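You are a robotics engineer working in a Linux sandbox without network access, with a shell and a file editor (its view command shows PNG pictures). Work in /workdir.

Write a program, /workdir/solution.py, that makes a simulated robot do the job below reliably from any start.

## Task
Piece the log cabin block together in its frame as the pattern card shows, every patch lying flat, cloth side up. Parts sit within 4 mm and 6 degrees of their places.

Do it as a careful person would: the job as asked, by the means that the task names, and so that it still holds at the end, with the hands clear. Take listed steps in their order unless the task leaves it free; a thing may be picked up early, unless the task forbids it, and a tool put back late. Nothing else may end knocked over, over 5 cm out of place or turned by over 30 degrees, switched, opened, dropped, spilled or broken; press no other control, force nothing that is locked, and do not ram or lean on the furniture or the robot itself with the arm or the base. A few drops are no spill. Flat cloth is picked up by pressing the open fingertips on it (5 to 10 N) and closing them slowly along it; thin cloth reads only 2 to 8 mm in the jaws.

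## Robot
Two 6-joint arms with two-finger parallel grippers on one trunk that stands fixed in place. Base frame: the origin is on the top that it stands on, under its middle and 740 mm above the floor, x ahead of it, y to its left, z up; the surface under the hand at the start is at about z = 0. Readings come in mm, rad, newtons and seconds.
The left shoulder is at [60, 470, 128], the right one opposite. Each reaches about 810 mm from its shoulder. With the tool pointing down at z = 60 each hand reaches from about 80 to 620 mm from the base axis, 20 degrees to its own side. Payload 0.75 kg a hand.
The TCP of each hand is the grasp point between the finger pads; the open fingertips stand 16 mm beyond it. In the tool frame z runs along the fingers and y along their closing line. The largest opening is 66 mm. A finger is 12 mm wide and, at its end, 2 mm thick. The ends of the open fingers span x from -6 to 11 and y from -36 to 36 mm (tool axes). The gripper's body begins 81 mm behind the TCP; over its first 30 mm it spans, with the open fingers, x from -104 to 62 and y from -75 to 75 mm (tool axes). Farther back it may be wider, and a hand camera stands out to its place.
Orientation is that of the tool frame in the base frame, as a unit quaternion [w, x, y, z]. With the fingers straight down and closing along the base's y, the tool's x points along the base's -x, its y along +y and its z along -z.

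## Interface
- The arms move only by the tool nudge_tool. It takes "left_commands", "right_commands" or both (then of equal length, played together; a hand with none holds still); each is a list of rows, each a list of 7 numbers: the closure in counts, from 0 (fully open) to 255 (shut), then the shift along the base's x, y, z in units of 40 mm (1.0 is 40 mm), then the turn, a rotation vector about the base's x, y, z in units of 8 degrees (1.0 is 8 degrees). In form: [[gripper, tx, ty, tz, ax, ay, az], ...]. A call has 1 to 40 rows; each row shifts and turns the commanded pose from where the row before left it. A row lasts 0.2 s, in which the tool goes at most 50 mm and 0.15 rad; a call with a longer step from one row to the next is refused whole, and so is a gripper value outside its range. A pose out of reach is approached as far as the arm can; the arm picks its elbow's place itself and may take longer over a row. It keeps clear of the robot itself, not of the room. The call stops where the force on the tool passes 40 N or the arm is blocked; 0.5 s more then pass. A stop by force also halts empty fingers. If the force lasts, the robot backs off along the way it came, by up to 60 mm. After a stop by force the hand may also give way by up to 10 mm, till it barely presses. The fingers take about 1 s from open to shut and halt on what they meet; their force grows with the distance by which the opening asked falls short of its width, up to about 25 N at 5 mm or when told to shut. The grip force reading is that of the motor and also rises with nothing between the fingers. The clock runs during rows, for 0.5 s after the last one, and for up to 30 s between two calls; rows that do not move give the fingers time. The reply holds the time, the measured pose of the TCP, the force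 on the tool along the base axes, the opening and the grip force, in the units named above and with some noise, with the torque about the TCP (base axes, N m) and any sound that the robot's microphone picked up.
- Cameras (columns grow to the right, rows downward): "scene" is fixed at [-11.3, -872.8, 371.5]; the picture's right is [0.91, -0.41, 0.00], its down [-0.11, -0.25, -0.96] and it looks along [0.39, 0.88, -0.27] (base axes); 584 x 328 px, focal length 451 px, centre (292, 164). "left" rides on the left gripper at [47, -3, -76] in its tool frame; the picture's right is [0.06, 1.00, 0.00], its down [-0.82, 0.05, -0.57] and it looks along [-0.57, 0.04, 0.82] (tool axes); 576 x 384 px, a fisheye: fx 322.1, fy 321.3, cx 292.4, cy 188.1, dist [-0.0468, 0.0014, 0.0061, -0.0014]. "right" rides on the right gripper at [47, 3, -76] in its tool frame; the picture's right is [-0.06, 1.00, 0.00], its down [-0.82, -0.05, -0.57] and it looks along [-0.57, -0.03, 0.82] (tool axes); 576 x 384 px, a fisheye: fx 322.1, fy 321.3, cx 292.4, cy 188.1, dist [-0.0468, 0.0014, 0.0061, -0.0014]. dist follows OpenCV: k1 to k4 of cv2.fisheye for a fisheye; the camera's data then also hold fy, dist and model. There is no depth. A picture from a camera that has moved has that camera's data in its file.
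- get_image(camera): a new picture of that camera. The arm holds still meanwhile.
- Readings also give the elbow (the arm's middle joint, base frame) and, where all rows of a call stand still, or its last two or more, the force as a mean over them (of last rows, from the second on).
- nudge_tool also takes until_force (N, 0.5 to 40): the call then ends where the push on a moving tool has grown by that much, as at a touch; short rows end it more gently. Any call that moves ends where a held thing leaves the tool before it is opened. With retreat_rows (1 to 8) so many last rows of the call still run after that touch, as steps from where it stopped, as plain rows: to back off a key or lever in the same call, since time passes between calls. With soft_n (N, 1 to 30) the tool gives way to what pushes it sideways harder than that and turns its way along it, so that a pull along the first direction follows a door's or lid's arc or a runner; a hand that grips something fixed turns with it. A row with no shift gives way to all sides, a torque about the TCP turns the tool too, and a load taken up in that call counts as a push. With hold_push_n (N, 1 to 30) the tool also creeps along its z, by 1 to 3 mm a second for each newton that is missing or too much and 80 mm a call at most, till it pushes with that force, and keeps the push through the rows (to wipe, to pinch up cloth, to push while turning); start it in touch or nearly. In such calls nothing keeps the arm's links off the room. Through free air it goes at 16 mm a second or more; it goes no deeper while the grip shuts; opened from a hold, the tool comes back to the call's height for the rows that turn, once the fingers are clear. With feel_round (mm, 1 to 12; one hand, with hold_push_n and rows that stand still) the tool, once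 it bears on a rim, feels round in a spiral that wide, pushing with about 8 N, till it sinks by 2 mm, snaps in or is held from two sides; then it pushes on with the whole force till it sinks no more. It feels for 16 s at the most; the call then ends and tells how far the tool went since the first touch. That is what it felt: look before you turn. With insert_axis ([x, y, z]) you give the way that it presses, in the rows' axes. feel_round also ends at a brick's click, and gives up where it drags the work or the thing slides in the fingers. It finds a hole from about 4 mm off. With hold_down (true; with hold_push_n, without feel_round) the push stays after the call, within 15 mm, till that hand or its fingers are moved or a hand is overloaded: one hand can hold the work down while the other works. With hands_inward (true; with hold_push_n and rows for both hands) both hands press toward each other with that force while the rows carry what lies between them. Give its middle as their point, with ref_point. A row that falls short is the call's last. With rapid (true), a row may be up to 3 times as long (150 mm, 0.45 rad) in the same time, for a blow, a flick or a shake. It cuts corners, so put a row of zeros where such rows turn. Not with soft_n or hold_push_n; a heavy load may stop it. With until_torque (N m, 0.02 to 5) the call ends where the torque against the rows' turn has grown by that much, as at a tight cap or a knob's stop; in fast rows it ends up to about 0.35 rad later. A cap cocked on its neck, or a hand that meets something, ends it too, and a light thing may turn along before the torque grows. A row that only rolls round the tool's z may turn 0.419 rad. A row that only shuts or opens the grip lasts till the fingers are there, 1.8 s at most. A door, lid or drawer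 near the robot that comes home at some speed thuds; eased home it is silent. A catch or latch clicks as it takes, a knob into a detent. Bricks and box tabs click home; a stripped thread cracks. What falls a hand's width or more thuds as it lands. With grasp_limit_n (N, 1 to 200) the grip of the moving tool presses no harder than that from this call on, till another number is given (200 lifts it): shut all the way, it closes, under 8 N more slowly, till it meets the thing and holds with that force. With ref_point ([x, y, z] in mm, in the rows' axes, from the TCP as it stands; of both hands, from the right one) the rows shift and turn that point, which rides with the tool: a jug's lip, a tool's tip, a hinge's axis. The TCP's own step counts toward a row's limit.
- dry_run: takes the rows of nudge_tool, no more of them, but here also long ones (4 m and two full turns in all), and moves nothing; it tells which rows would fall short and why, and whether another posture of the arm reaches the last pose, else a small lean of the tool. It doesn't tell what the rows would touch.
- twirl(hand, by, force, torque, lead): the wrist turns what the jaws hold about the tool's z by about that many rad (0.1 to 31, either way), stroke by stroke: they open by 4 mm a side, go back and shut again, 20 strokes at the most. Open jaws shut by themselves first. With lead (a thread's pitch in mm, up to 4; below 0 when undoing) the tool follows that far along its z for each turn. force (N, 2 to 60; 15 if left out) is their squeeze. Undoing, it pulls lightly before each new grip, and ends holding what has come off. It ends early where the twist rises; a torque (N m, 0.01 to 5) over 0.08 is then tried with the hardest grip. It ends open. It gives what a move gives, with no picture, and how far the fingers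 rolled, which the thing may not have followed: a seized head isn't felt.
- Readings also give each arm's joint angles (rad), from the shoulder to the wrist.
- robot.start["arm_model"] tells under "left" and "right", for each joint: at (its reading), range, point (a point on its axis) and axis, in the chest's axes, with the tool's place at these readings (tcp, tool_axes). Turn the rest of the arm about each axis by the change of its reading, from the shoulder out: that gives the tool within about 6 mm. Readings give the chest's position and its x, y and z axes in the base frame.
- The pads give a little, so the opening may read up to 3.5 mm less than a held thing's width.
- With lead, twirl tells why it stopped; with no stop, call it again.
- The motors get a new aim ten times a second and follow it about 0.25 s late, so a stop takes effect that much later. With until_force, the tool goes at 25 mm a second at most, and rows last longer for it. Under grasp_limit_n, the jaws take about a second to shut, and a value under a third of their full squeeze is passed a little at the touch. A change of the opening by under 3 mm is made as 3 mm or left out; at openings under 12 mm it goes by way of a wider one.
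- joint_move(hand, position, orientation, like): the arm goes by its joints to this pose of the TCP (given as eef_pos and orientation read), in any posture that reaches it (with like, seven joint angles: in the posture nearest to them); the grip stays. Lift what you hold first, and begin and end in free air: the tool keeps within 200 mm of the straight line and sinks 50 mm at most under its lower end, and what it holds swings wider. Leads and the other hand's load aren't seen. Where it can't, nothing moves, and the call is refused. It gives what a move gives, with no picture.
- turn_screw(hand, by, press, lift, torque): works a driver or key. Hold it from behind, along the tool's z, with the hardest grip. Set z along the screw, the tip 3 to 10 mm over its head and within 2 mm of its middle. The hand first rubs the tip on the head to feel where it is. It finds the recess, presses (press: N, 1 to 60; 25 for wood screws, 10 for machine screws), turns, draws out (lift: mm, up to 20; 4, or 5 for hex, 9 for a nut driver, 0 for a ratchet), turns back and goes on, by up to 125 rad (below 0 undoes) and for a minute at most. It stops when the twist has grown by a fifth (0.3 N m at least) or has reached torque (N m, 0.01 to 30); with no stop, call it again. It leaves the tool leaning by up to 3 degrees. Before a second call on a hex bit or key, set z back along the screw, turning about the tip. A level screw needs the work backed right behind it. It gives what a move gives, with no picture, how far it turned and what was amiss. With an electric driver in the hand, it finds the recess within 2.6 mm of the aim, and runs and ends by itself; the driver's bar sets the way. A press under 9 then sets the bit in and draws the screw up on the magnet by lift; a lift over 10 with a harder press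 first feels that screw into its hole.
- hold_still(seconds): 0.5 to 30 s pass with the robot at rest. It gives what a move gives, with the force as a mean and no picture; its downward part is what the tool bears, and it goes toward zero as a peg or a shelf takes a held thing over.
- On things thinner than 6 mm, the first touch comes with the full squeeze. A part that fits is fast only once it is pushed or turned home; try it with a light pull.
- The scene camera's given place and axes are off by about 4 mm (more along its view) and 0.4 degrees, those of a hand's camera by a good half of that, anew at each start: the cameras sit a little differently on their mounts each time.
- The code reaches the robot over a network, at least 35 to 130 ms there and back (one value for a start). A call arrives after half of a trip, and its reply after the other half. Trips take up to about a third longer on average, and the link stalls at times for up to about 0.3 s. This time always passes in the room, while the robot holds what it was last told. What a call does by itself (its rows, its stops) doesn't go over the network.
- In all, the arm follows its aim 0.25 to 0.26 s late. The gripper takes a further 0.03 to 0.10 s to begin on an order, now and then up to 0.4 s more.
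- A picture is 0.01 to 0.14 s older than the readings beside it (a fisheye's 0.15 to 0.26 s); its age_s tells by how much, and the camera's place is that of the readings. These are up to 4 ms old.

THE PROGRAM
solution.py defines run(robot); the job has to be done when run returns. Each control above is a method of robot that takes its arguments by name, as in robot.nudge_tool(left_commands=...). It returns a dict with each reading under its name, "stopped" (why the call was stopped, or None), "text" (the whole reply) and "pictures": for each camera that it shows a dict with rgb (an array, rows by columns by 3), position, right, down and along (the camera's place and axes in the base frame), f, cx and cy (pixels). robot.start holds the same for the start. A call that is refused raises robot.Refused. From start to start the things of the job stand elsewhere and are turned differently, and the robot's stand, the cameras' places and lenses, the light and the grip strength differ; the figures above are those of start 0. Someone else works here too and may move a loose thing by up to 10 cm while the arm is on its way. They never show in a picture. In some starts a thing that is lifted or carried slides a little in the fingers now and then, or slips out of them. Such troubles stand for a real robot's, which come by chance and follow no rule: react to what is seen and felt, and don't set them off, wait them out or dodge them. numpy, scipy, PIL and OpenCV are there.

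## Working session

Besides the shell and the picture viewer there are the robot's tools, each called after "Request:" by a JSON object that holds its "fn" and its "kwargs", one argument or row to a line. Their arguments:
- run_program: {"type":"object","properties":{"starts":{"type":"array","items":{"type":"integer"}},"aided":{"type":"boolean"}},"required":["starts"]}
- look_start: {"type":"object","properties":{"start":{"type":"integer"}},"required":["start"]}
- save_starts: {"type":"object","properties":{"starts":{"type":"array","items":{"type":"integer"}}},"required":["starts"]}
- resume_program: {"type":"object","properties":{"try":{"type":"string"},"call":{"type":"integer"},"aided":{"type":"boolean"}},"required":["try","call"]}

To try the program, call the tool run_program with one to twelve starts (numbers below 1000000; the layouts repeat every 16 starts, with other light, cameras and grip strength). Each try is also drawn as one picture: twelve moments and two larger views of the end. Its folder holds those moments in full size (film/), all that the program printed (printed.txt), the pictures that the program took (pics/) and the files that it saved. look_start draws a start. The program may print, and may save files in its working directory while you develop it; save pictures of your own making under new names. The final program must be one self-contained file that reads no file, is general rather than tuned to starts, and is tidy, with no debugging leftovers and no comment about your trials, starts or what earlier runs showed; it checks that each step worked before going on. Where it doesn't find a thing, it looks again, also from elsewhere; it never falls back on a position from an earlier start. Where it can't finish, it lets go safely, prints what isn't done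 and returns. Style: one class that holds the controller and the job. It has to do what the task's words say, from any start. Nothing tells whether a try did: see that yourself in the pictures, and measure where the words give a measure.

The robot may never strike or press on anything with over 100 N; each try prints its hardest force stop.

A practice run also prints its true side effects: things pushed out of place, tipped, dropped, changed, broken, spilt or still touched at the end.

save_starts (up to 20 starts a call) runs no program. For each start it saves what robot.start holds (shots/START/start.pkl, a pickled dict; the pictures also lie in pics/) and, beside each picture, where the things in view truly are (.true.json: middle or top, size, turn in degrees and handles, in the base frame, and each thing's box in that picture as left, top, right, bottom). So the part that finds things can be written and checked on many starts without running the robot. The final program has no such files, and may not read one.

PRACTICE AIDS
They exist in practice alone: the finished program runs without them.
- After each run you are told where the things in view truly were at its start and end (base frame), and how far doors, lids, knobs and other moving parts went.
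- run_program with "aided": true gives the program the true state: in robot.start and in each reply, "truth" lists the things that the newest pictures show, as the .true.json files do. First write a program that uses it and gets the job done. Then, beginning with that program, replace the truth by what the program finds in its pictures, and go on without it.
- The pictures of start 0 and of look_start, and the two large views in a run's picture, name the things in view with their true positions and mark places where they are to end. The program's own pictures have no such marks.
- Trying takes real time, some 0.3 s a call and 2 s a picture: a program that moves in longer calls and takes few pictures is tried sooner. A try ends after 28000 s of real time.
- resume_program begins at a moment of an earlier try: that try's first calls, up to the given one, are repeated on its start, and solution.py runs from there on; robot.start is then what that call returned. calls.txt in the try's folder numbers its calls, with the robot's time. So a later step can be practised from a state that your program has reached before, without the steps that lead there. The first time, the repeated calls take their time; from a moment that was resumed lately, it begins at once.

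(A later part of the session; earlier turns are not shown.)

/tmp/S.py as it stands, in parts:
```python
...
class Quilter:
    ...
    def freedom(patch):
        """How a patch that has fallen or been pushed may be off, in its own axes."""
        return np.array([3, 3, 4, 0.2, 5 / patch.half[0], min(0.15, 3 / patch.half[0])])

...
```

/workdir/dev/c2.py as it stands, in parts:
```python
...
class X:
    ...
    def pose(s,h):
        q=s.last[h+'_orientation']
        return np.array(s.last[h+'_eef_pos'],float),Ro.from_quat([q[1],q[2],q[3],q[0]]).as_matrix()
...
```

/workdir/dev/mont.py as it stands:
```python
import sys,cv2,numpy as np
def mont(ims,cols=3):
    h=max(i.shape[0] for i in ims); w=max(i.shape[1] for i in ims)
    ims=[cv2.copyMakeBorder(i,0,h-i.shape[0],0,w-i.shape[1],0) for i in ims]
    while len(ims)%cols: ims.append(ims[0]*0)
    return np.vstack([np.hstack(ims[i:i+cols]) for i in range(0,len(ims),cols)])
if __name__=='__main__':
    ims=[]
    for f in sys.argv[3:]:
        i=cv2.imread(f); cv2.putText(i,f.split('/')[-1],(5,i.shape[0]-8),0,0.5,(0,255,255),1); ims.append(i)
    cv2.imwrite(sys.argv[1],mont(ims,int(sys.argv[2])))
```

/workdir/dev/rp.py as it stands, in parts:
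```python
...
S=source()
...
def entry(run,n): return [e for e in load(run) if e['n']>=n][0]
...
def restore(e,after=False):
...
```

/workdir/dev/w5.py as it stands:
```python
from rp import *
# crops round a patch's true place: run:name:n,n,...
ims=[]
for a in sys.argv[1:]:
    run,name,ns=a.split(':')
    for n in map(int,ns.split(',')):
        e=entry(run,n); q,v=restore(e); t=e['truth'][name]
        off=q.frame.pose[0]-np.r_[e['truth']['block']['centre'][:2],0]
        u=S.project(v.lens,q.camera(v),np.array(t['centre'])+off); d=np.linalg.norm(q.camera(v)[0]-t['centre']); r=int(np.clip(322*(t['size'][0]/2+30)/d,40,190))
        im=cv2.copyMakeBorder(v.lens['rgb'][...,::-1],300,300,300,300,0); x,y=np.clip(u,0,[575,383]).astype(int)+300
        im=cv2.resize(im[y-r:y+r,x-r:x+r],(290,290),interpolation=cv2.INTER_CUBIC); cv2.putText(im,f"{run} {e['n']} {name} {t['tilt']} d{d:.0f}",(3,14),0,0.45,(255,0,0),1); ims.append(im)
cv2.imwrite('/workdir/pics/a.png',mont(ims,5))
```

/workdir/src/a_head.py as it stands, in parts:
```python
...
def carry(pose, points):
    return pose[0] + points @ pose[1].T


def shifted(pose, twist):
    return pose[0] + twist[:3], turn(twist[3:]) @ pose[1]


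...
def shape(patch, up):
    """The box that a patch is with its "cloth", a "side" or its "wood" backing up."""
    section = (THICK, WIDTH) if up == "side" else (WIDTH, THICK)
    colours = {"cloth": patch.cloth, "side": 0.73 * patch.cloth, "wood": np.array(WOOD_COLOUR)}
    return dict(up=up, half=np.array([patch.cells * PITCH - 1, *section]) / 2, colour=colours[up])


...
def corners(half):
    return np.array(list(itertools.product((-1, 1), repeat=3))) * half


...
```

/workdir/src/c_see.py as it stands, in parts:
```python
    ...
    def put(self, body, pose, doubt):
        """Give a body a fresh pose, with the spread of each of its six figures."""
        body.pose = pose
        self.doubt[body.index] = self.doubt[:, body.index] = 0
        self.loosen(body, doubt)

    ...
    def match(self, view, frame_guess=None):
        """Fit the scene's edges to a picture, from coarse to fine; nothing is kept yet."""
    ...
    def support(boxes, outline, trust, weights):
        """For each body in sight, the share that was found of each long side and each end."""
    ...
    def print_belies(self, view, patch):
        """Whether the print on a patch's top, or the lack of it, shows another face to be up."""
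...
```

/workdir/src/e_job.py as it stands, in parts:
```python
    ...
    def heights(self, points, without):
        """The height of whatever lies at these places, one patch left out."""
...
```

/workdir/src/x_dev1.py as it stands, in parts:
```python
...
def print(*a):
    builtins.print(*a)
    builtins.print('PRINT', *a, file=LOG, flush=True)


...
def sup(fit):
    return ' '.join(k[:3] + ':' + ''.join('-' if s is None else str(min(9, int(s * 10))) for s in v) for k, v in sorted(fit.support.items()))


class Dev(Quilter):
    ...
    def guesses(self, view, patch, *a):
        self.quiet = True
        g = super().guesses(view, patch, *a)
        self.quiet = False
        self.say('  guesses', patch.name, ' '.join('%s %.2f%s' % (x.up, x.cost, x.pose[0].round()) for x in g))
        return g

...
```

```bash
cd /workdir/dev; cat > w9.py <<'EOF'
from rp import *
from types import SimpleNamespace as NS
for a in sys.argv[1:]:
    run,name,ns=a.split(':')
    for n in map(int,ns.split(',')):
        e=entry(run,n); q,v=restore(e); p=q.P[name]; p.pose=None; t=e['truth'][name]; off=q.frame.pose[0]-np.r_[e['truth']['block']['centre'][:2],0]
        true=np.array(t['centre'])+off
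        print(run,e['n'],name,true.round(),t['tilt']); out=[]
        for k in range(2):
            G=q.guesses(v,p,true+[30,-15,0],out); out.append(G[0].pose)
            for g in G:
                if g.cost>1.3: continue
                vars(p).update(S.shape(p,g.up)); q.put(p,g.pose,q.freedom(p)); fit=q.match(v)
                p.pose=S.shifted(p.pose,fit.change[p.index])
                rim=S.carry(p.pose,S.corners(p.half)); sink=(q.heights(rim,p)-rim[:,2]).max()
                print('    %s %-5s %.2f %s -> %s tilt %.0f sink %.0f %s %s'%('T' if np.hypot(*(g.pose[0]-true)[:2])<12 else ' ',g.up,g.cost,g.pose[0].round(),p.pose[0].round(),np.degrees(np.arccos(p.pose[1][2,2])),sink,S.sup(NS(support={name:fit.support.get(name,[])})),'belied'*int(q.print_belies(v,p))))
                p.pose=None
EOF
python3 w9.py 16.1:beige:171,173,220,257 12.5:white:340,367,392 12.5:black:222,257 10.0:brown:83 12.1:cream:107,140
```

```text
16.1 171 beige [412. -92.  27.] 7
      side  0.59 [ 451. -109.   22.] -> [ 451. -107.   17.] tilt 1 sink 21 bei:5696 
    T cloth 0.60 [415. -90.  35.] -> [412. -91.  28.] tilt 2 sink 7 bei:9899 
    T wood  0.67 [415. -90.  35.] -> [412. -91.  28.] tilt 2 sink 7 bei:9899 
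    T cloth 0.60 [415. -90.  35.] -> [412. -91.  28.] tilt 2 sink 7 bei:9899 
      side  0.67 [ 313. -110.   22.] -> [ 311. -108.   18.] tilt 5 sink 15 bei:5887 
    T wood  0.67 [415. -90.  35.] -> [412. -91.  28.] tilt 2 sink 7 bei:9899 
16.1 173 beige [412. -92.  27.] 7
      wood  0.37 [ 449. -111.   17.] -> [ 450. -115.   17.] tilt 4 sink 7 bei:8479 
      cloth 0.38 [ 449. -111.   17.] -> [ 451. -113.   12.] tilt 4 sink 12 bei:8489 belied
      side  0.50 [ 452. -117.   22.] -> [ 454. -118.   18.] tilt 7 sink 22 bei:7699 
    T cloth 0.60 [413. -96.  35.] -> [413. -94.  31.] tilt 5 sink -2 bei:9988 
    T wood  0.77 [415. -94.  35.] -> [415. -96.  37.] tilt 14 sink -3 bei:7888 belied
      side  0.96 [ 435. -116.   22.] -> [ 435. -117.   18.] tilt 7 sink 13 bei:6698 
16.1 220 beige [411. -93.  27.] 7
      wood  0.44 [ 449. -117.   26.] -> [ 450. -116.   20.] tilt 5 sink 6 bei:8778 
      cloth 0.45 [ 447. -117.   26.] -> [ 447. -115.   18.] tilt 5 sink 15 bei:7578 belied
      side  0.55 [ 450. -117.   22.] -> [ 451. -118.   18.] tilt 6 sink 22 bei:6599 
    T cloth 0.59 [413. -96.  35.] -> [412. -94.  31.] tilt 5 sink -2 bei:9998 
      wood  0.73 [ 424. -110.   17.] -> [ 422. -113.   12.] tilt 4 sink 12 bei:7785 belied
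      side  0.92 [ 395. -193.   30.] -> [ 397. -188.   29.] tilt 10 sink 6 bei:8288 
16.1 257 beige [409. -93.  27.] 7
      cloth 0.82 [ 326. -105.   17.] -> [ 327. -108.   21.] tilt 3 sink -1 bei:6582 belied
      side  0.87 [ 309. -112.   22.] -> [ 307. -109.   12.] tilt 7 sink 37 bei:6578 
      wood  0.88 [ 326. -105.   17.] -> [ 325. -108.   20.] tilt 1 sink -3 bei:6582 
      cloth 0.80 [ 381. -170.   17.] -> [ 379. -171.   15.] tilt 7 sink 12 bei:6458 
      side  0.83 [ 309. -110.   22.] -> [ 306. -109.   13.] tilt 7 sink 19 bei:5768 
      wood  0.83 [ 364. -109.   17.] -> [ 362. -110.   20.] tilt 7 sink 1 bei:6176 
12.5 340 white [ 301. -179.   14.] 90
    T side  0.55 [ 299. -177.   14.] -> [ 298. -182.   14.] tilt 26 sink 6 whi:7888 
      wood  0.96 [240. -45.  26.] -> [241. -44.  26.] tilt 6 sink 7 whi:3787 
    T cloth 1.30 [ 299. -174.    9.] -> [ 298. -171.   16.] tilt 2 sink -5 whi:7055 belied
      wood  0.96 [240. -45.  26.] -> [241. -44.  26.] tilt 6 sink 7 whi:3787 
12.5 367 white [ 296. -186.    9.] 180
    T wood  0.60 [ 294. -187.    9.] -> [ 293. -186.    7.] tilt 0 sink 2 whi:8888 
      side  1.29 [ 532. -122.   14.] -> [ 526. -122.   11.] tilt 8 sink 7 whi:9994 
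      wood  0.96 [383. -51.  26.] -> [384. -52.  24.] tilt 11 sink 2 whi:6244 
      side  1.29 [ 532. -122.   14.] -> [ 526. -122.   11.] tilt 8 sink 7 whi:9994 
12.5 392 white [ 299. -197.    9.] 180
    T wood  0.60 [ 296. -194.    9.] -> [ 296. -197.    6.] tilt 2 sink 5 whi:8888 
      wood  0.93 [364. -81.  26.] -> [363. -78.  24.] tilt 7 sink -2 whi:5567 
12.5 222 black [238. 245.  14.] 90
    T side  0.26 [237. 247.  14.] -> [238. 247.  11.] tilt 6 sink 13 bla:4788 
    T cloth 1.02 [239. 245.   9.] -> [234. 242.  18.] tilt 56 sink 0 bla:8328 belied
      wood  1.06 [386.  51.  26.] -> [384.  50.  25.] tilt 4 sink -8 bla:70-1 
      wood  1.06 [386.  51.  26.] -> [384.  50.  25.] tilt 4 sink -8 bla:70-1 
    T side  1.26 [237. 247.  14.] -> [238. 247.  11.] tilt 6 sink 13 bla:4788 
12.5 257 black [234. 248.   9.] 180
    T wood  0.54 [234. 246.   9.] -> [236. 248.   9.] tilt 2 sink 4 bla:8899 
      wood  1.02 [376.  33.  26.] -> [381.  33.  29.] tilt 2 sink -10 bla:8096 
10.0 83 brown [ 286. -362.    9.] 180
    T wood  0.38 [ 292. -359.    9.] -> [ 289. -361.   10.] tilt 4 sink 1 bro:8978 
      side  1.01 [ 293. -344.   14.] -> [ 289. -340.    7.] tilt 5 sink 13 bro:8244 belied
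      wood  1.11 [ 297. -345.   17.] -> [ 295. -356.   19.] tilt 10 sink 1 bro:8868 
      side  1.12 [ 298. -341.   14.] -> [ 294. -339.   11.] tilt 3 sink 7 bro:8242 belied
12.1 107 cream [ 238. -506.   14.] 90
    T side  0.19 [ 243. -510.   14.] -> [ 246. -511.   17.] tilt 12 sink -0 cre:-88- 
      wood  0.83 [ 283. -204.   26.] -> [ 281. -202.   29.] tilt 25 sink 5 cre:-78- 
    T cloth 0.96 [ 242. -509.    9.] -> [ 242. -511.   11.] tilt 7 sink 0 cre:8266 
      side  0.56 [ 308. -512.   14.] -> [ 309. -511.   18.] tilt 10 sink 12 cre:587- belied
      wood  0.83 [ 283. -204.   26.] -> [ 281. -202.   29.] tilt 25 sink 5 cre:-78- 
12.1 140 cream [ 243. -503.   13.] 157
    T wood  0.32 [ 247. -508.    9.] -> [ 247. -510.    5.] tilt 10 sink 6 cre:8888 
      side  0.54 [ 308. -512.   14.] -> [ 308. -516.   16.] tilt 15 sink 19 cre:45-3 belied
    T cloth 1.15 [ 246. -509.    9.] -> [ 247. -510.    6.] tilt 10 sink 6 cre:8788 belied
      side  0.54 [ 308. -512.   14.] -> [ 308. -516.   16.] tilt 15 sink 19 cre:45-3 belied
      wood  0.83 [ 288. -204.   26.] -> [ 290. -205.   28.] tilt 7 sink -2 cre:-74- 
      cloth 1.30 [ 364. -247.   17.] -> [ 366. -248.   14.] tilt 23 sink 5 cre:8448 belied
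```

```bash
cd /workdir/dev; python3 w5.py 16.1:beige:171,173,180,220,257 16.1:brown:67 16.1:white:52,54; ls ../runs/016_start1/film | head -20
```

```text
00_0s.png
01_62s.png
02_112s.png
03_176s.png
04_282s.png
05_456s.png
06_635s.png
07_884s.png
08_1099s.png
09_1355s.png
10_1590s.png
11_1935s.png
```

View /workdir/pics/a.png

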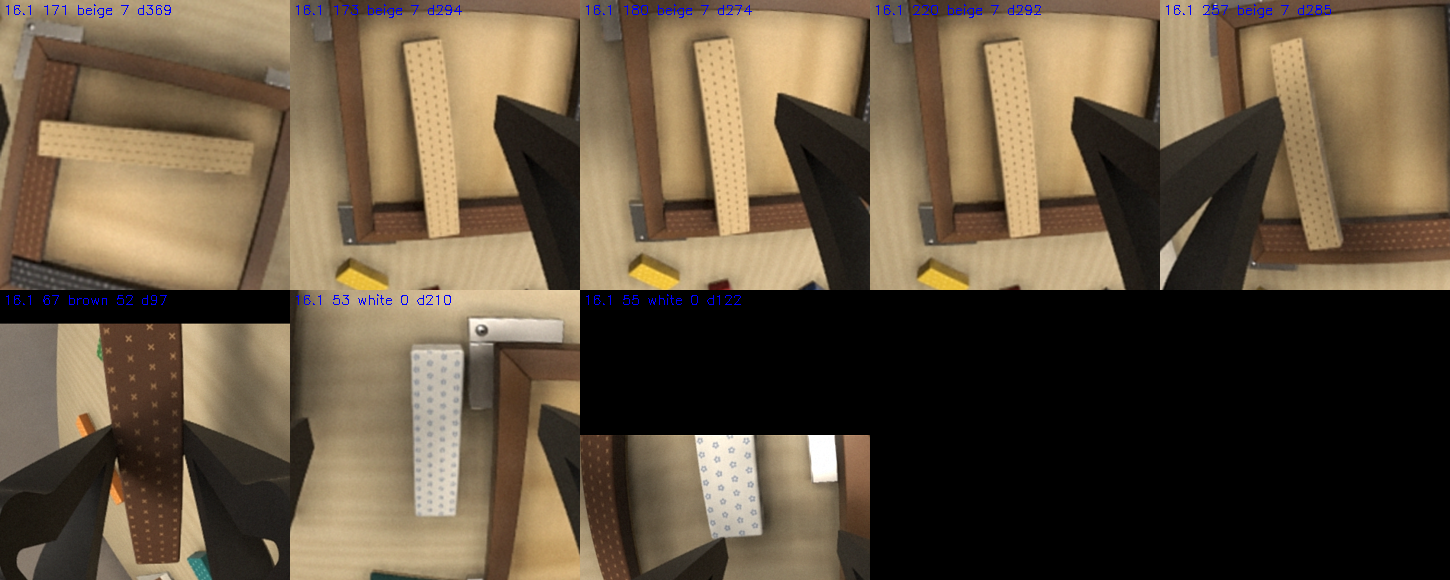

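```bash
cd /workdir; ls . src dev; wc -l src/*.py; cat src/build.sh; cat src/a_head.py src/b_arm.py
```

```text
.:
dev
pics
runs
shots
solution.py
src
src_v10
start0
tab.py

dev:
c2.py
cams0.pkl
cams1.pkl
cams5.pkl
cams9.pkl
camsb0.pkl
camsb1.pkl
camsb5.pkl
camsb9.pkl
common.py
e1.py
e2.py
e3.py
e4.py
ed.py
eng.py
fake.py
kin.py
log.pkl
mont.py
rp.py
rq.py
say.txt
sweep.sh
t1.py
t10.py
t11.py
t12.py
t13.py
t14.py
t15.py
t16.py
t17.py
t18.py
t19.py
t2.pkl
t2.py
t20.py
t3.py
t4.py
t5.py
t6.py
t7.py
t8.py
t9.py
u1.py
u2.py
u3.py
u4.py
u5.py
v0.py
w1.py
w2.py
w3.py
w4.py
w5.py
w6.py
w7.py
w8.py
w9.py

src:
a_head.py
b_arm.py
build.sh
c_see.py
d_find.py
e_job.py
f_main.py
x_dev1.py
x_run1.py
x_run2.py
x_run3.py
x_run4.py
x_run5.py
  381 src/a_head.py
  218 src/b_arm.py
  271 src/c_see.py
  257 src/d_find.py
  336 src/e_job.py
   80 src/f_main.py
  168 src/x_dev1.py
   59 src/x_run1.py
   10 src/x_run2.py
   40 src/x_run3.py
   20 src/x_run4.py
   28 src/x_run5.py
 1868 total
#!/bin/sh
cd /workdir/src; cat a_head.py b_arm.py c_see.py d_find.py e_job.py f_main.py "$@" > ../solution.py
"""Piece a log cabin block together in its frame, as the pattern card shows.

Every picture of a hand camera is matched against a box model of the frame and
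the patches. One Kalman filter learns from it where these lie and how each arm's
readings are off. The patches are laid from the outer round inward, each
measured in the hand, let into its slot and checked there.
Lengths are in mm, angles in rad, and a pose is a pair (position, axes).
"""
import itertools
import time
from contextlib import contextmanager
from functools import lru_cache
from types import SimpleNamespace

import cv2
import numpy as np
from scipy.ndimage import gaussian_filter1d
from scipy.spatial.transform import Rotation

# The block: each patch's length in cells and its colour relative to the table's.
PITCH, WIDTH, THICK = 28.0, 27.0, 18.0
CLOTHS = {
    "red": (1, (0.97, 0.36, 0.42)), "cream": (1, (1.27, 1.33, 1.36)),
    "yellow": (2, (1.20, 1.11, 0.48)), "green": (2, (0.46, 0.82, 0.60)),
    "teal": (3, (0.31, 0.78, 0.95)), "pink": (3, (1.23, 0.93, 1.22)),
    "white": (4, (1.31, 1.45, 1.72)), "blue": (4, (0.33, 0.52, 1.06)),
    "purple": (5, (0.56, 0.41, 0.98)), "orange": (5, (1.30, 0.95, 0.57)),
    "beige": (6, (1.07, 1.01, 0.92)), "brown": (6, (0.60, 0.46, 0.43)),
    "black": (7, (0.33, 0.35, 0.43)),
}
TABLE_COLOUR, PAPER_COLOUR = (1.0, 1.0, 1.0), (1.15, 1.2, 1.35)
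RIM_COLOUR, FLOOR_COLOUR, WOOD_COLOUR = (0.56, 0.46, 0.42), (0.96, 0.91, 0.80), (1.05, 0.98, 0.87)
SIDE_SHADE = 0.5
BEVEL = np.array([0.2, 0.15, 1.3])      # by this much a box looks smaller than it is
INNER, OUTER, FLOOR = 99.0, 117.0, 8.0  # the frame's half widths and its floor's height
BRACKET = (55.0, 140.0)                 # its corner brackets lie between these half widths
FOOT, TABLE_REACH = 110.0, 680.0        # the radius of an arm's foot; how far aside patches are sought

# The card: half its size, its slope, and the middle and cell size of its drawing.
CARD_HALF, CARD_SLOPE = np.array([151.0, 210.0, 1.0]), np.radians(62)
DRAWING_AT, DRAWING_CELL = np.array([4.0, -72.0]), 34.4

# The hand, in tool axes. Finger outlines are given from the pad's face outward.
FULL_OPENING = 65.9
TIP = np.array([4.0, 0.0, 15.7])
TIP_EDGES = np.array([[(12.8, 7.1, -1.4), (9.0, 0.85, 15.65)], [(9.0, 0, 15.65), (-1.1, 0, 15.65)],
                      [(-1.1, 0, 15.65), (-4.5, 0, -4.35)]])
FINGER = np.array([(9, 0, 16), (22, 25, -35), (29, 21, -48), (28, 27, -52), (20, 32, -56),
                   (0, 70, -60), (-40, 70, -70), (-40, 0, -70), (-14, 0, -50), (-1.1, 0, 16)])
HAND_BODY = np.array([*itertools.product((-22, 22), range(-77, 78, 22), (-72, -100)),     # the fingers' rail
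                      *itertools.product(range(-108, -20, 21), (-24, 24), (-97, -142)),  # the bracket
                      *itertools.product((42, 62), (-10, 10), (-74, -97)),               # the camera
                      *itertools.product((-42, 0, 42), (-42, 0, 42), (-150, -200))], float)
HAND_HULL = np.array([*HAND_BODY, *itertools.product((-6, 11), (-36, 36), (16,)),
                      *itertools.product((-28, 28), (-60, 60), (-50,))])
DOWN = np.diag([-1.0, 1.0, -1.0])
GAZES = np.array([(-0.47, 0, 0.883), (-0.26, 0, 0.966)])  # lines of sight between and before the fingertips

# An arm: its joints among the readings, their give (rad per N m) and their friction (rad).
JOINTS = [0, 1, 3, 4, 5, 6]
GIVE = np.array([0, 2.2, 3.3, 20, 20, 0]) * 1e-3
FRICTION = np.array([2.8, 0.5, 0.5, 2.2, 3.5, 2.4]) * 1e-3
FRICTION_PER_LOAD = np.array([0, 1.8, 1.8, 0, 0, 0]) * 1e-3
STOP_SCATTER = np.array([1.5, 2.5, 4, 2.5, 4, 3]) * 1e-3

# What the filter learns about an arm, and how far each figure may be off at first.
OFFSETS, MOUNT, BASE, LINKS, LOCAL = (slice(0, 6), slice(6, 12), slice(12, 18), slice(18, 20),
                                      slice(20, 26))
ARM_DOUBT = np.array([0.02, 0.02, 0.02, 0.04, 0.04, 0.05, 2, 2, 2.5, 0.005, 0.005, 0.005,
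                      5, 4, 2, 0.007, 0.007, 0.002, 2, 2, 0.6, 0.6, 0.5, 0.002, 0.002, 0.002])
AS_READ = np.zeros(len(ARM_DOUBT))

GRAIN, SPAN = PITCH / 10, 320           # a picture laid out on a plane: pixel size and side
GRIP_DEPTH = 8.0                        # how far the fingertips reach down a patch's sides
ROLL = np.radians(52)                   # how far the hand tilts a patch to roll it over
CARRY_HEIGHT = 55.0                     # nothing travels lower than this
OUTWARD = (0.0, 1.8, 2.0, 1.3)          # each round lies this far out, to leave room in the middle
STATIONS = np.array([(x, side * y, THICK) for side in (-1, 1)
                     for x, y in ((480, 150), (500, 400), (320, 290), (220, 420), (170, 150))])

# How a patch may shift and turn, in its own axes and per mm of doubt: lying flat, and held.
RESTING = np.array([1, 1, 0.1, 0.002, 0.002, 0.03])
HELD = np.array([1, 0.2, 0.5, 0.005, 0.015, 0.005])


class Trouble(Exception):
    """A step did not work; the job may still go on in another way."""


@contextmanager
def reported():
    """Print a Trouble and go on."""
    try:
        yield
    except Trouble as trouble:
        print(trouble)


def by_cost(option):
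    return option.cost


def turn(vector):
    return cv2.Rodrigues(np.asarray(vector, float))[0]


def turn_of(axes):
    return Rotation.from_matrix(axes).as_rotvec()


def about_y(angle):
    c, s = np.cos(angle), np.sin(angle)
    return np.array([[c, 0, s], [0, 1, 0], [-s, 0, c]])


def about_z(angle):
    c, s = np.cos(angle), np.sin(angle)
    return np.array([[c, -s, 0], [s, c, 0], [0, 0, 1]])


def yaw_of(axes):
    return np.arctan2(axes[1, 0], axes[0, 0])


def wrap(angle, period):
    return (angle + period / 2) % period - period / 2


def compose(a, b):
    return a[0] + a[1] @ b[0], a[1] @ b[1]


def invert(pose):
    return -pose[1].T @ pose[0], pose[1].T


def carry(pose, points):
    return pose[0] + points @ pose[1].T


def shifted(pose, twist):
    return pose[0] + twist[:3], turn(twist[3:]) @ pose[1]


def raised(pose, height):
    return pose[0] + [0, 0, height], pose[1]


def spun(pose, angle):
    return pose[0], pose[1] @ about_z(angle)


def lying(patch, x, y, yaw, base=0.0):
    """The pose of a patch that lies flat at this height."""
    return np.array([x, y, base + patch.half[2]]), about_z(yaw)


def shape(patch, up):
    """The box that a patch is with its "cloth", a "side" or its "wood" backing up."""
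    section = (THICK, WIDTH) if up == "side" else (WIDTH, THICK)
    colours = {"cloth": patch.cloth, "side": 0.73 * patch.cloth, "wood": np.array(WOOD_COLOUR)}
    return dict(up=up, half=np.array([patch.cells * PITCH - 1, *section]) / 2, colour=colours[up])


def twist_to(a, b):
    return np.r_[b[0] - a[0], turn_of(b[1] @ a[1].T)]


def twists(pose_of, values):
    """How a pose shifts and turns with each of the values it depends on."""
    base = pose_of(values)
    return np.array([twist_to(base, pose_of(values + 1e-5 * e)) for e in np.eye(len(values))]).T * 1e5


def corners(half):
    return np.array(list(itertools.product((-1, 1), repeat=3))) * half


def tool_axes(yaw, lean):
    """Fingers down and closing across the yaw; a positive lean points them along it."""
    return about_z(yaw) @ about_y(-lean) @ DOWN


def heading_of(tool):
    return yaw_of(-tool[1])


def camera_of(picture):
    u, _, v = np.linalg.svd(np.array([picture["right"], picture["down"], picture["along"]]).T)
    return np.array(picture["position"], float), u @ v


def lens_stretch(lens, angle):
    return 1 + sum(k * angle ** (2 * i + 2) for i, k in enumerate(lens["dist"]))


def project(lens, camera, points):
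    """The pixels at which a fisheye camera sees the points."""
    seen = (points - camera[0]) @ camera[1]
    radius = np.hypot(seen[..., 0], seen[..., 1]) + 1e-9
    angle = np.minimum(np.arctan2(radius, seen[..., 2]), 1.4)
    scale = angle * lens_stretch(lens, angle) / radius
    return seen[..., :2] * scale[..., None] * [lens["f"], lens["fy"]] + [lens["cx"], lens["cy"]]


def rays(lens, camera, pixels):
    flat = (pixels - [lens["cx"], lens["cy"]]) / [lens["f"], lens["fy"]]
    radius = angle = np.linalg.norm(flat, axis=-1, keepdims=True) + 1e-9
    for _ in range(5):
        angle = radius / lens_stretch(lens, angle)
    return np.concatenate([flat / radius * np.sin(angle), np.cos(angle)], -1) @ camera[1].T


def cast(origin, directions, boxes):
    """For each ray the first box that it meets, whether on its top, and how far off."""
    axes, halves = np.array([b.pose[1] for b in boxes]), np.array([b.half for b in boxes])
    start = np.array([(origin - b.pose[0]) @ b.pose[1] for b in boxes])
    step = np.einsum("mji,nj->nmi", axes, directions) + 1e-12
    a, b = (-halves - start) / step, (halves - start) / step
    entries = np.minimum(a, b)
    entry = entries.max(-1)
    entry = np.where((entry > 0) & (entry < np.maximum(a, b).min(-1)), entry, 1e6)
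    each, first = np.arange(len(directions)), entry.argmin(1)
    return first, entries[each, first].argmax(-1) == 2, entry[each, first]


def sample(image, pixels, **options):
    """The image's values at pixels given in an array of any shape."""
    at = pixels.reshape(len(pixels), -1, 2).astype(np.float32)
    values = cv2.remap(image, at[..., 0], at[..., 1], cv2.INTER_LINEAR, **options)
    return values.reshape(pixels.shape[:-1] + image.shape[2:])


def log_colour(colour):
    return np.log(colour + 10.0)


def colour_error(seen, due):
    """How two colours differ: in brightness, and (squared) in hue."""
    error = log_colour(seen) - log_colour(due)
    brightness = error.mean(-1)
    return brightness, ((error - brightness[..., None]) ** 2).sum(-1)


def unlikeness(seen, colour):
    """From 0 to 1: how little what is seen is like a colour, in dimmer or brighter light."""
    misfits = []
    for light in (0.6, 0.8, 1.0, 1.25):
        brightness, hue = colour_error(seen, np.minimum(light * colour, 255).astype(np.float32))
        misfits.append(hue / 0.07 ** 2 + (brightness / 0.15) ** 2 + (np.log(light) / 0.4) ** 2)
    return 1 - 1 / (1 + np.min(misfits, axis=0) / 4)


def moved_by(image, columns, rows=0):
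    """The image with each pixel taken from so many columns and rows farther on."""
    return np.roll(image, (-rows, -columns), (0, 1))


def turned(image, yaw):
    """A laid-out picture in axes turned by this yaw."""
    matrix = cv2.getRotationMatrix2D(((SPAN - 1) / 2,) * 2, float(np.degrees(yaw)), 1)
    return cv2.warpAffine(image.astype(np.float32), matrix, (SPAN, SPAN))


@lru_cache(None)
def edge_stretches(half):
    """A box's eight level edges in stretches of five points, clockwise, and the edge of each."""
    stretches, edges = [], []
    for edge, (axis, side, level) in enumerate(itertools.product((0, 1), (-1, 1), (-1, 1))):
        count, end = round(half[axis] / 4.5), side * (1 - 2 * axis) * (half[axis] - 1.5)
        points = np.zeros((count, 5, 3))
        points[..., axis] = np.linspace(-end, end, count * 5).reshape(-1, 5)
        points[..., 1 - axis], points[..., 2] = side * half[1 - axis], level * half[2]
        stretches.append(points)
        edges += [edge] * count
    return np.concatenate(stretches), np.array(edges)


def normals_of(pixels):
    along = pixels[:, -1] - pixels[:, 0]
    return along[:, ::-1] * [1, -1] / (np.linalg.norm(along, axis=1, keepdims=True) + 1e-9)


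def colour_steps(image, hidden, pixels, due, shaded, reach):
    """Across each stretch: the offsets of colour steps, and how likely the inner colour ends there."""
    offsets = np.arange(-reach - 3.0, reach + 4)
    points = np.concatenate([pixels, (pixels[:, 1:] + pixels[:, :-1]) / 2], 1)
    grid = points[:, :, None] + normals_of(pixels)[:, None, None] * offsets[:, None]
    covered = sample(hidden, grid[:, :5:2], borderValue=1).any(1)
    # Dark cloth has a pale print and pale cloth a dark one; these ranks leave the print out.
    ranked = np.sort(sample(image, grid, borderMode=cv2.BORDER_REPLICATE), 1)
    profile = np.where(due[0].min(1)[:, None, None] > 100, ranked[:, 4:7].mean(1), ranked[:, :3].mean(1))
    slope = np.linalg.norm(gaussian_filter1d(profile, 0.6, 1, order=1), axis=-1)
    before, here, after = slope[:, 2:-4], slope[:, 3:-3], slope[:, 4:-2]
    peak = (here > before) & (here >= after) & (here > 1.5) & ~covered[:, 1:-5] & ~covered[:, 5:-1]
    fraction = 0.5 * (before - after) / np.minimum(before + after - 2 * here, -1e-6)

    def strength(share, colours):
        return here ** 2 / (here ** 2 + (2 + share * np.linalg.norm(colours, axis=1, keepdims=True)) ** 2)

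    inner, outer, slack = profile[:, 1:-5], profile[:, 5:-1], np.where(shaded, 1.6, 1)[..., None]
    light0, hue0 = colour_error(inner, due[0][:, None])
    light1, hue1 = colour_error(outer, due[1][:, None])
    inside = (1 + (hue0 / 0.24 ** 2 + light0 ** 2) / slack[0] ** 2) ** -2
    outside = (1 + (hue1 / 0.4 ** 2 + ((light1 - light0) / 0.8) ** 2) / slack[1] ** 2) ** -2
    seam = np.clip(colour_error(inner, outer)[0] / 0.9, 0, 1) * ~shaded[0, :, None]
    likeness = peak * inside * np.maximum(strength(0.06, due[1] - due[0]) * np.maximum(outside, 0.15),
                                          strength(0.02, due[0]) * seam)
    return offsets[3:-3] + peak * fraction, likeness, ~covered[:, reach + 1:reach + 6].any(1)


def nearest_steps(offsets, likeness, spread):
    """The offset of the likely step near each stretch, and the trust in it."""
    weights = likeness * np.exp(-0.5 * (offsets / spread[:, None]) ** 2)
    total = weights.sum(1)
    return (weights * offsets).sum(1) / (total + 1e-12), total / (total + 0.08)


def log_cabin(quarter, sense):
    """The slots (x, y, yaw) of a log cabin block, from its middle round and round outward."""
    low, high, slots = np.zeros(2), np.zeros(2), [(0.0, 0.0, 0.0)]
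    for strip in range(len(CLOTHS) - 1):
        side = (quarter + sense * strip) % 4
        axis, edge = side % 2, high if side < 2 else low
        edge[axis] += 1 if side < 2 else -1
        middle = (low + high) / 2
        middle[axis] = edge[axis]
        slots.append((*(middle * PITCH), np.pi / 2 * (1 - axis)))
    return slots


def limb_points(arm, joints, errors):
    """The elbow, the wrist and the tool's pose at these joint readings."""
    q = (joints + errors[OFFSETS]) * arm.signs
    shoulder, base = shifted((arm.shoulder, np.eye(3)), errors[BASE])
    upper, fore = arm.links + errors[LINKS]
    waist = base @ about_z(q[0])
    forearm = waist @ about_y(q[1] + q[2])
    elbow = shoulder + upper * waist @ about_y(q[1] + arm.crook)[:, 2]
    wrist = elbow + fore * forearm[:, 2]
    axes = forearm @ about_z(q[3]) @ about_y(q[4]) @ about_z(q[5])
    return elbow, wrist, shifted((wrist + arm.hand * axes[:, 2], axes), errors[LOCAL])


def tool_pose(arm, joints, errors):
    return limb_points(arm, joints, errors)[2]


def camera_pose(arm, joints, errors):
    return compose(tool_pose(arm, joints, errors), shifted(arm.mount, errors[MOUNT]))


def joints_for(arm, pose):
    """The joint readings at which the tool truly has this pose; None if out of reach."""
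    base = shifted((arm.shoulder, np.eye(3)), arm.errors[BASE])
    position, axes = compose(invert(base), shifted(pose, -arm.errors[LOCAL]))
    upper, fore = arm.links + arm.errors[LINKS]
    wrist = position - arm.hand * axes[:, 2]
    span = np.linalg.norm(wrist)
    if not 130 < span < upper + fore - 8:
        return None
    waist = np.arctan2(wrist[1], wrist[0])
    lift = np.arccos(wrist[2] / span) - np.arccos((upper ** 2 + span ** 2 - fore ** 2) / (2 * upper * span))
    bend = np.arccos((span ** 2 - upper ** 2 - fore ** 2) / (2 * upper * fore))
    hand = (about_z(waist) @ about_y(lift + bend)).T @ axes
    joints = np.array([waist, lift - arm.crook, bend + arm.crook, np.arctan2(hand[1, 2], hand[0, 2]),
                       np.arccos(hand[2, 2]), np.arctan2(hand[2, 1], -hand[2, 0])])
    joints = joints * arm.signs - arm.errors[OFFSETS]
    inside = (joints > arm.limits[:, 0] + 0.07) & (joints < arm.limits[:, 1] - 0.07)
    return joints if inside.all() and joints[4] > 0.3 else None


def gravity_load(arm, joints):
    """The torque of the arm's own weight on each joint, in N m."""
    def energy(q):
        elbow, wrist, tool = limb_points(arm, q, AS_READ)
        return 9.81e-3 * (1.05 * elbow[2] + 0.85 * wrist[2] + 0.45 * tool[0][2])
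    level = energy(joints)
    return np.array([level - energy(joints + 1e-4 * e) for e in np.eye(6)]) * 1e4


class Quilter:
    """The controller and the job."""

    def __init__(self, robot):
        self.robot = robot
        self.arms = [self.new_arm(name, i) for i, name in enumerate(("left", "right"))]
        slots = (slice(i, i + 6) for i in itertools.count(2 * len(ARM_DOUBT), 6))
        self.frame = SimpleNamespace(name="frame", pose=None, holder=None, index=next(slots))
        self.patches = [
            SimpleNamespace(name=name, cells=cells, cloth=np.array(colour), pose=None, holder=None,
                            index=next(slots), slot=None, hints=[], roll_axis=np.zeros(3), unsure=False,
                            tries=0, drags=0)
            for name, (cells, colour) in CLOTHS.items()]
        for patch in self.patches:
            vars(patch).update(shape(patch, "cloth"))
        self.doubt = np.diag(np.r_[ARM_DOUBT, ARM_DOUBT, np.ones(6 + 6 * len(self.patches))] ** 2)
        self.card = self.active = None
        self.read(robot.start)
        for arm in self.arms:
            sagged = arm.joints - GIVE * gravity_load(arm, arm.joints)
            arm.aim, arm.last_look = tool_pose(arm, sagged, AS_READ), arm.joints
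            arm.blind = self.finger_mask(arm, FULL_OPENING)

    def new_arm(self, name, number):
        start = self.robot.start
        model = {key: np.array(value, float) for key, value in start["arm_model"][name].items()}
        shoulder, elbow, wrist = model["point"][[1, 3, 5]]
        upper, side = elbow - shoulder, np.sign(model["axis"][0, 2])
        ahead = np.cross(model["axis"][1], [0, 0, 1])
        return SimpleNamespace(
            name=name, signs=np.array([side, 1, 1, side, 1, side]), limits=model["range"][JOINTS],
            shoulder=shoulder + start["chest position"], hand=np.linalg.norm(model["tcp"] - wrist),
            links=np.linalg.norm([upper, wrist - elbow], axis=1),
            crook=np.arctan2(upper @ ahead, upper[2]) - model["at"][1],
            mount=compose(invert(self.read_pose(start, name)), camera_of(start["pictures"][name])),
            index=slice(number * len(ARM_DOUBT), (number + 1) * len(ARM_DOUBT)), errors=AS_READ.copy(),
            friction=np.ones(6), lag_doubt=np.diag([3, 3, 6, 0.01, 0.01, 0.01] + [0.25] * 6) ** 2,
            lens=start["pictures"][name], grip=0, load=None)

    # ------------------------------------------------------------------ moving

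    @staticmethod
    def read_pose(reply, name):
        axes = Rotation.from_quat(np.roll(reply[name + "_orientation"], -1)).as_matrix()
        return np.array(reply[name + "_eef_pos"], float), axes

    @staticmethod
    def refine_joints(arm, pose):
        """Sharpen the coarse joint readings with the tool's pose as it is read."""
        weights = np.array([10, 10, 10, 1200, 1200, 1200.0])
        slopes = twists(lambda q: tool_pose(arm, q, AS_READ), arm.joints) * weights[:, None]
        miss = twist_to(tool_pose(arm, arm.joints, AS_READ), pose) * weights
        arm.joints = arm.joints + np.linalg.solve(slopes.T @ slopes + 2000 ** 2 * np.eye(6), slopes.T @ miss)

    def read(self, reply):
        for arm in self.arms:
            arm.joints = np.array(reply[arm.name + "_joint angles"])[JOINTS]
            arm.opening = reply[arm.name + "_width"]
            self.refine_joints(arm, self.read_pose(reply, arm.name))

    def tool(self, arm):
        return tool_pose(arm, arm.joints, arm.errors)

    def play(self, arm, rows):
        """Run rows of nudge_tool; a stop or a patch that leaves the fingers is raised as Trouble."""
        for first in range(0, len(rows), 40):
            reply = self.robot.nudge_tool(**{arm.name + "_commands": rows[first:first + 40]})
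            self.read(reply)
            if reply["stopped"]:
                arm.aim = self.read_pose(reply, arm.name)
                arm.lag_doubt[:6, :6] += np.diag([3, 3, 4, 0.01, 0.01, 0.01]) ** 2
            if arm.load and arm.opening < THICK - 5:
                self.lose(arm.load, "slipped out of the fingers")
            if reply["stopped"]:
                raise Trouble(f"the {arm.name} arm {reply['stopped']}")

    @staticmethod
    def closure(opening):
        return round(255 * (1 - opening / FULL_OPENING))

    def set_opening(self, arm, opening):
        arm.grip = self.closure(opening)
        self.play(arm, [[arm.grip, 0, 0, 0, 0, 0, 0]])

    def follow(self, arm, path, learn=True):
        """Go through joint positions, aiming past each by the joints' sag and friction."""
        rows, start, last, push = [], arm.joints, arm.joints, np.zeros(6)
        for joints in path:
            load = gravity_load(arm, joints)
            push = np.clip(push + (joints - last) / 0.0007, -1, 1)
            drag = push * (FRICTION + FRICTION_PER_LOAD * np.abs(load))
            order = joints - GIVE * load + drag * arm.friction
            aim = tool_pose(arm, order, AS_READ)
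            step = twist_to(arm.aim, aim)
            count = 1 + int(max(np.linalg.norm(step[:3]) / 48, np.linalg.norm(step[3:]) / 0.145))
            rows += [[arm.grip, *(step / count / np.repeat([40, np.radians(8)], 3)).tolist()]] * count
            arm.aim, last = aim, joints
        self.play(arm, rows)
        if learn:
            stuck = (np.abs(push) == 1) & (np.abs(arm.joints - start) < 0.0004)
            self.learn_lag(arm, order, drag, arm.joints - last - 0.002 * push * stuck,
                           min(1.0, np.abs(last - start).max() / 0.5))

    @staticmethod
    def learn_lag(arm, order, drag, miss, far):
        """From where the joints came to rest, correct the commanded pose and their friction."""
        doubt = arm.lag_doubt
        doubt[:6, :6] += np.diag(np.repeat([0.4 + 1.5 * far, 0.001 + 0.003 * far], 3) ** 2)
        slopes = np.c_[np.linalg.inv(twists(lambda q: tool_pose(arm, q, AS_READ), order)), -np.diag(drag)]
        scatter = np.diag((STOP_SCATTER * (1 + far)) ** 2)
        sureness = np.linalg.inv(slopes @ doubt @ slopes.T + scatter)
        gain = doubt @ slopes.T @ sureness
        change = gain @ miss / max(1, np.sqrt(miss @ sureness @ miss) / 4)
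        arm.aim = shifted(arm.aim, change[:6])
        arm.friction = np.clip(arm.friction + change[6:], 0.4, 2.0)
        arm.lag_doubt = doubt - gain @ slopes @ doubt

    def hull(self, arm):
        """Points round the hand and what it holds, in tool axes."""
        if arm.load is None:
            return HAND_HULL
        return np.vstack([HAND_HULL, carry(arm.load.pose, corners(arm.load.half))])

    def room(self, arm, pose):
        """How far the hand at this pose keeps from the card, the trunk and the arms' feet."""
        points = carry(pose, self.hull(arm))
        if self.card is None:
            to_card = 470 + 0.5 * points[:, 2] - points[:, 0]
        else:
            x, y, z = carry(invert(self.card), points).T
            to_card = np.max([np.abs(y) - CARD_HALF[1] - 15, x - CARD_HALF[0] - 15, z], axis=0)
        posts = np.array([(0, 0)] + [other.shoulder[:2] for other in self.arms])
        to_posts = np.linalg.norm(points[:, None, :2] - posts, axis=-1) - 55
        return min(to_card.min(), to_posts.min())

    def strain(self, arm, pose, room):
        """How awkward a pose is for the arm, if it can be had with this much room at all."""
        joints = joints_for(arm, raised(pose, 15))
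        free = -np.inf if joints is None else self.room(arm, pose)
        if free < room:
            return np.inf
        excess = [(0.75 + arm.crook - joints[2]) / 0.3, (abs(joints[3]) - 1.0) / 0.5, (0.8 - joints[4]) / 0.3,
                  (abs(joints[5]) - 2.5) / 0.4, (30 - free) / 15]
        return np.square(np.maximum(excess, 0)).sum() + 0.02 * abs(joints[5])

    def within_reach(self, arm, pose):
        """Joints for this pose, or for the nearest one toward the arm's easy reach."""
        outward = np.r_[pose[0][:2] - arm.shoulder[:2], 0]
        outward *= np.sign(np.linalg.norm(outward) - 350) / np.linalg.norm(outward)
        for pull in range(0, 150, 4):
            joints = joints_for(arm, (pose[0] - pull * outward, pose[1]))
            if joints is not None:
                return joints
        raise Trouble(f"the {arm.name} arm cannot reach {pose[0].round()}")

    def glide(self, arm, pose, learn=True):
        """A short, nearly straight move."""
        goal = self.within_reach(arm, pose)
        count = 2 + int(np.linalg.norm(pose[0] - self.tool(arm)[0]) / 12)
        count = max(count, int(np.abs(goal - arm.joints).max() / 0.08))
        self.follow(arm, np.linspace(arm.joints, goal, count + 1)[1:], learn)

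    def settle(self, arm, pose, level=0.6, height=1.2, tries=6, learn=True):
        """Glide till the fingertips and what they hold are within these margins of the pose."""
        points = carry(arm.load.pose, corners(arm.load.half)) if arm.load else TIP[None]
        for attempt in range(tries + 1):
            miss = carry(pose, points) - carry(self.tool(arm), points)
            if np.abs(miss[:, :2]).max() < level and abs(miss[:, 2].mean()) < height:
                return True
            if attempt < tries:
                self.glide(arm, pose, learn)
        return False

    def rise(self, arm):
        tool = self.tool(arm)
        low = carry(tool, self.hull(arm))[:, 2].min()
        if low < CARRY_HEIGHT - 10:
            self.glide(arm, raised(tool, CARRY_HEIGHT - low))

    def travel(self, arm, goal):
        """Swing to the goal's joints, high over the patches and clear of the card."""
        self.rise(arm)
        hull, ends = self.hull(arm), [self.tool(arm), tool_pose(arm, goal, arm.errors)]
        lows = [carry(end, hull)[:, 2].min() for end in ends]
        distance, angle = np.linalg.norm(twist_to(*ends).reshape(2, 3), axis=1)
        angle = max(angle, np.abs(goal - arm.joints).max())
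        needed = min(15, *(self.room(arm, end) - 2 for end in ends))
        for detour, bearing in [(0, 0), *itertools.product(range(30, 300, 30), np.radians((180, 90, -90, 0)))]:
            count = 3 + int(max((distance + 2 * detour) / (22 if arm.load else 30), angle / 0.1))
            speeds = np.minimum(np.minimum(np.arange(1, count + 1), np.arange(count, 0, -1)), 3)
            path = []
            for t in np.cumsum(speeds)[:-1] / speeds.sum():
                position, axes = tool_pose(arm, arm.joints + t * (goal - arm.joints), arm.errors)
                low = carry((position, axes), hull)[:, 2].min()
                position[2] += max(0, np.interp(t, (0, 1), lows) - low)
                aside = about_z(bearing + np.arctan2(*(position - arm.shoulder)[1::-1]))[:, 0]
                path.append(self.within_reach(arm, (position + detour * np.sin(np.pi * t) * aside, axes)))
            if all(self.room(arm, tool_pose(arm, joints, arm.errors)) > needed for joints in path):
                break
        else:
            raise Trouble(f"the {arm.name} arm finds no free way")
        self.follow(arm, path + [goal])
        if np.linalg.norm(self.tool(arm)[0] - ends[1][0]) > 20:
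            arm.lag_doubt[:6, :6] += np.diag([20, 20, 20, 0.1, 0.1, 0.1]) ** 2
            raise Trouble(f"the {arm.name} arm fell short of {ends[1][0].round()}")

    def park(self, arm):
        """Fold the arm back on its own side, high over the table."""
        position = arm.shoulder + [240, 0, 130]
        if np.linalg.norm(self.tool(arm)[0] - position) > 40:
            self.travel(arm, self.within_reach(arm, (position, tool_axes(0, 0))))

    def take_turn(self, arm):
        for other in self.arms:
            if other is not arm:
                self.park(other)
        self.active = arm
```

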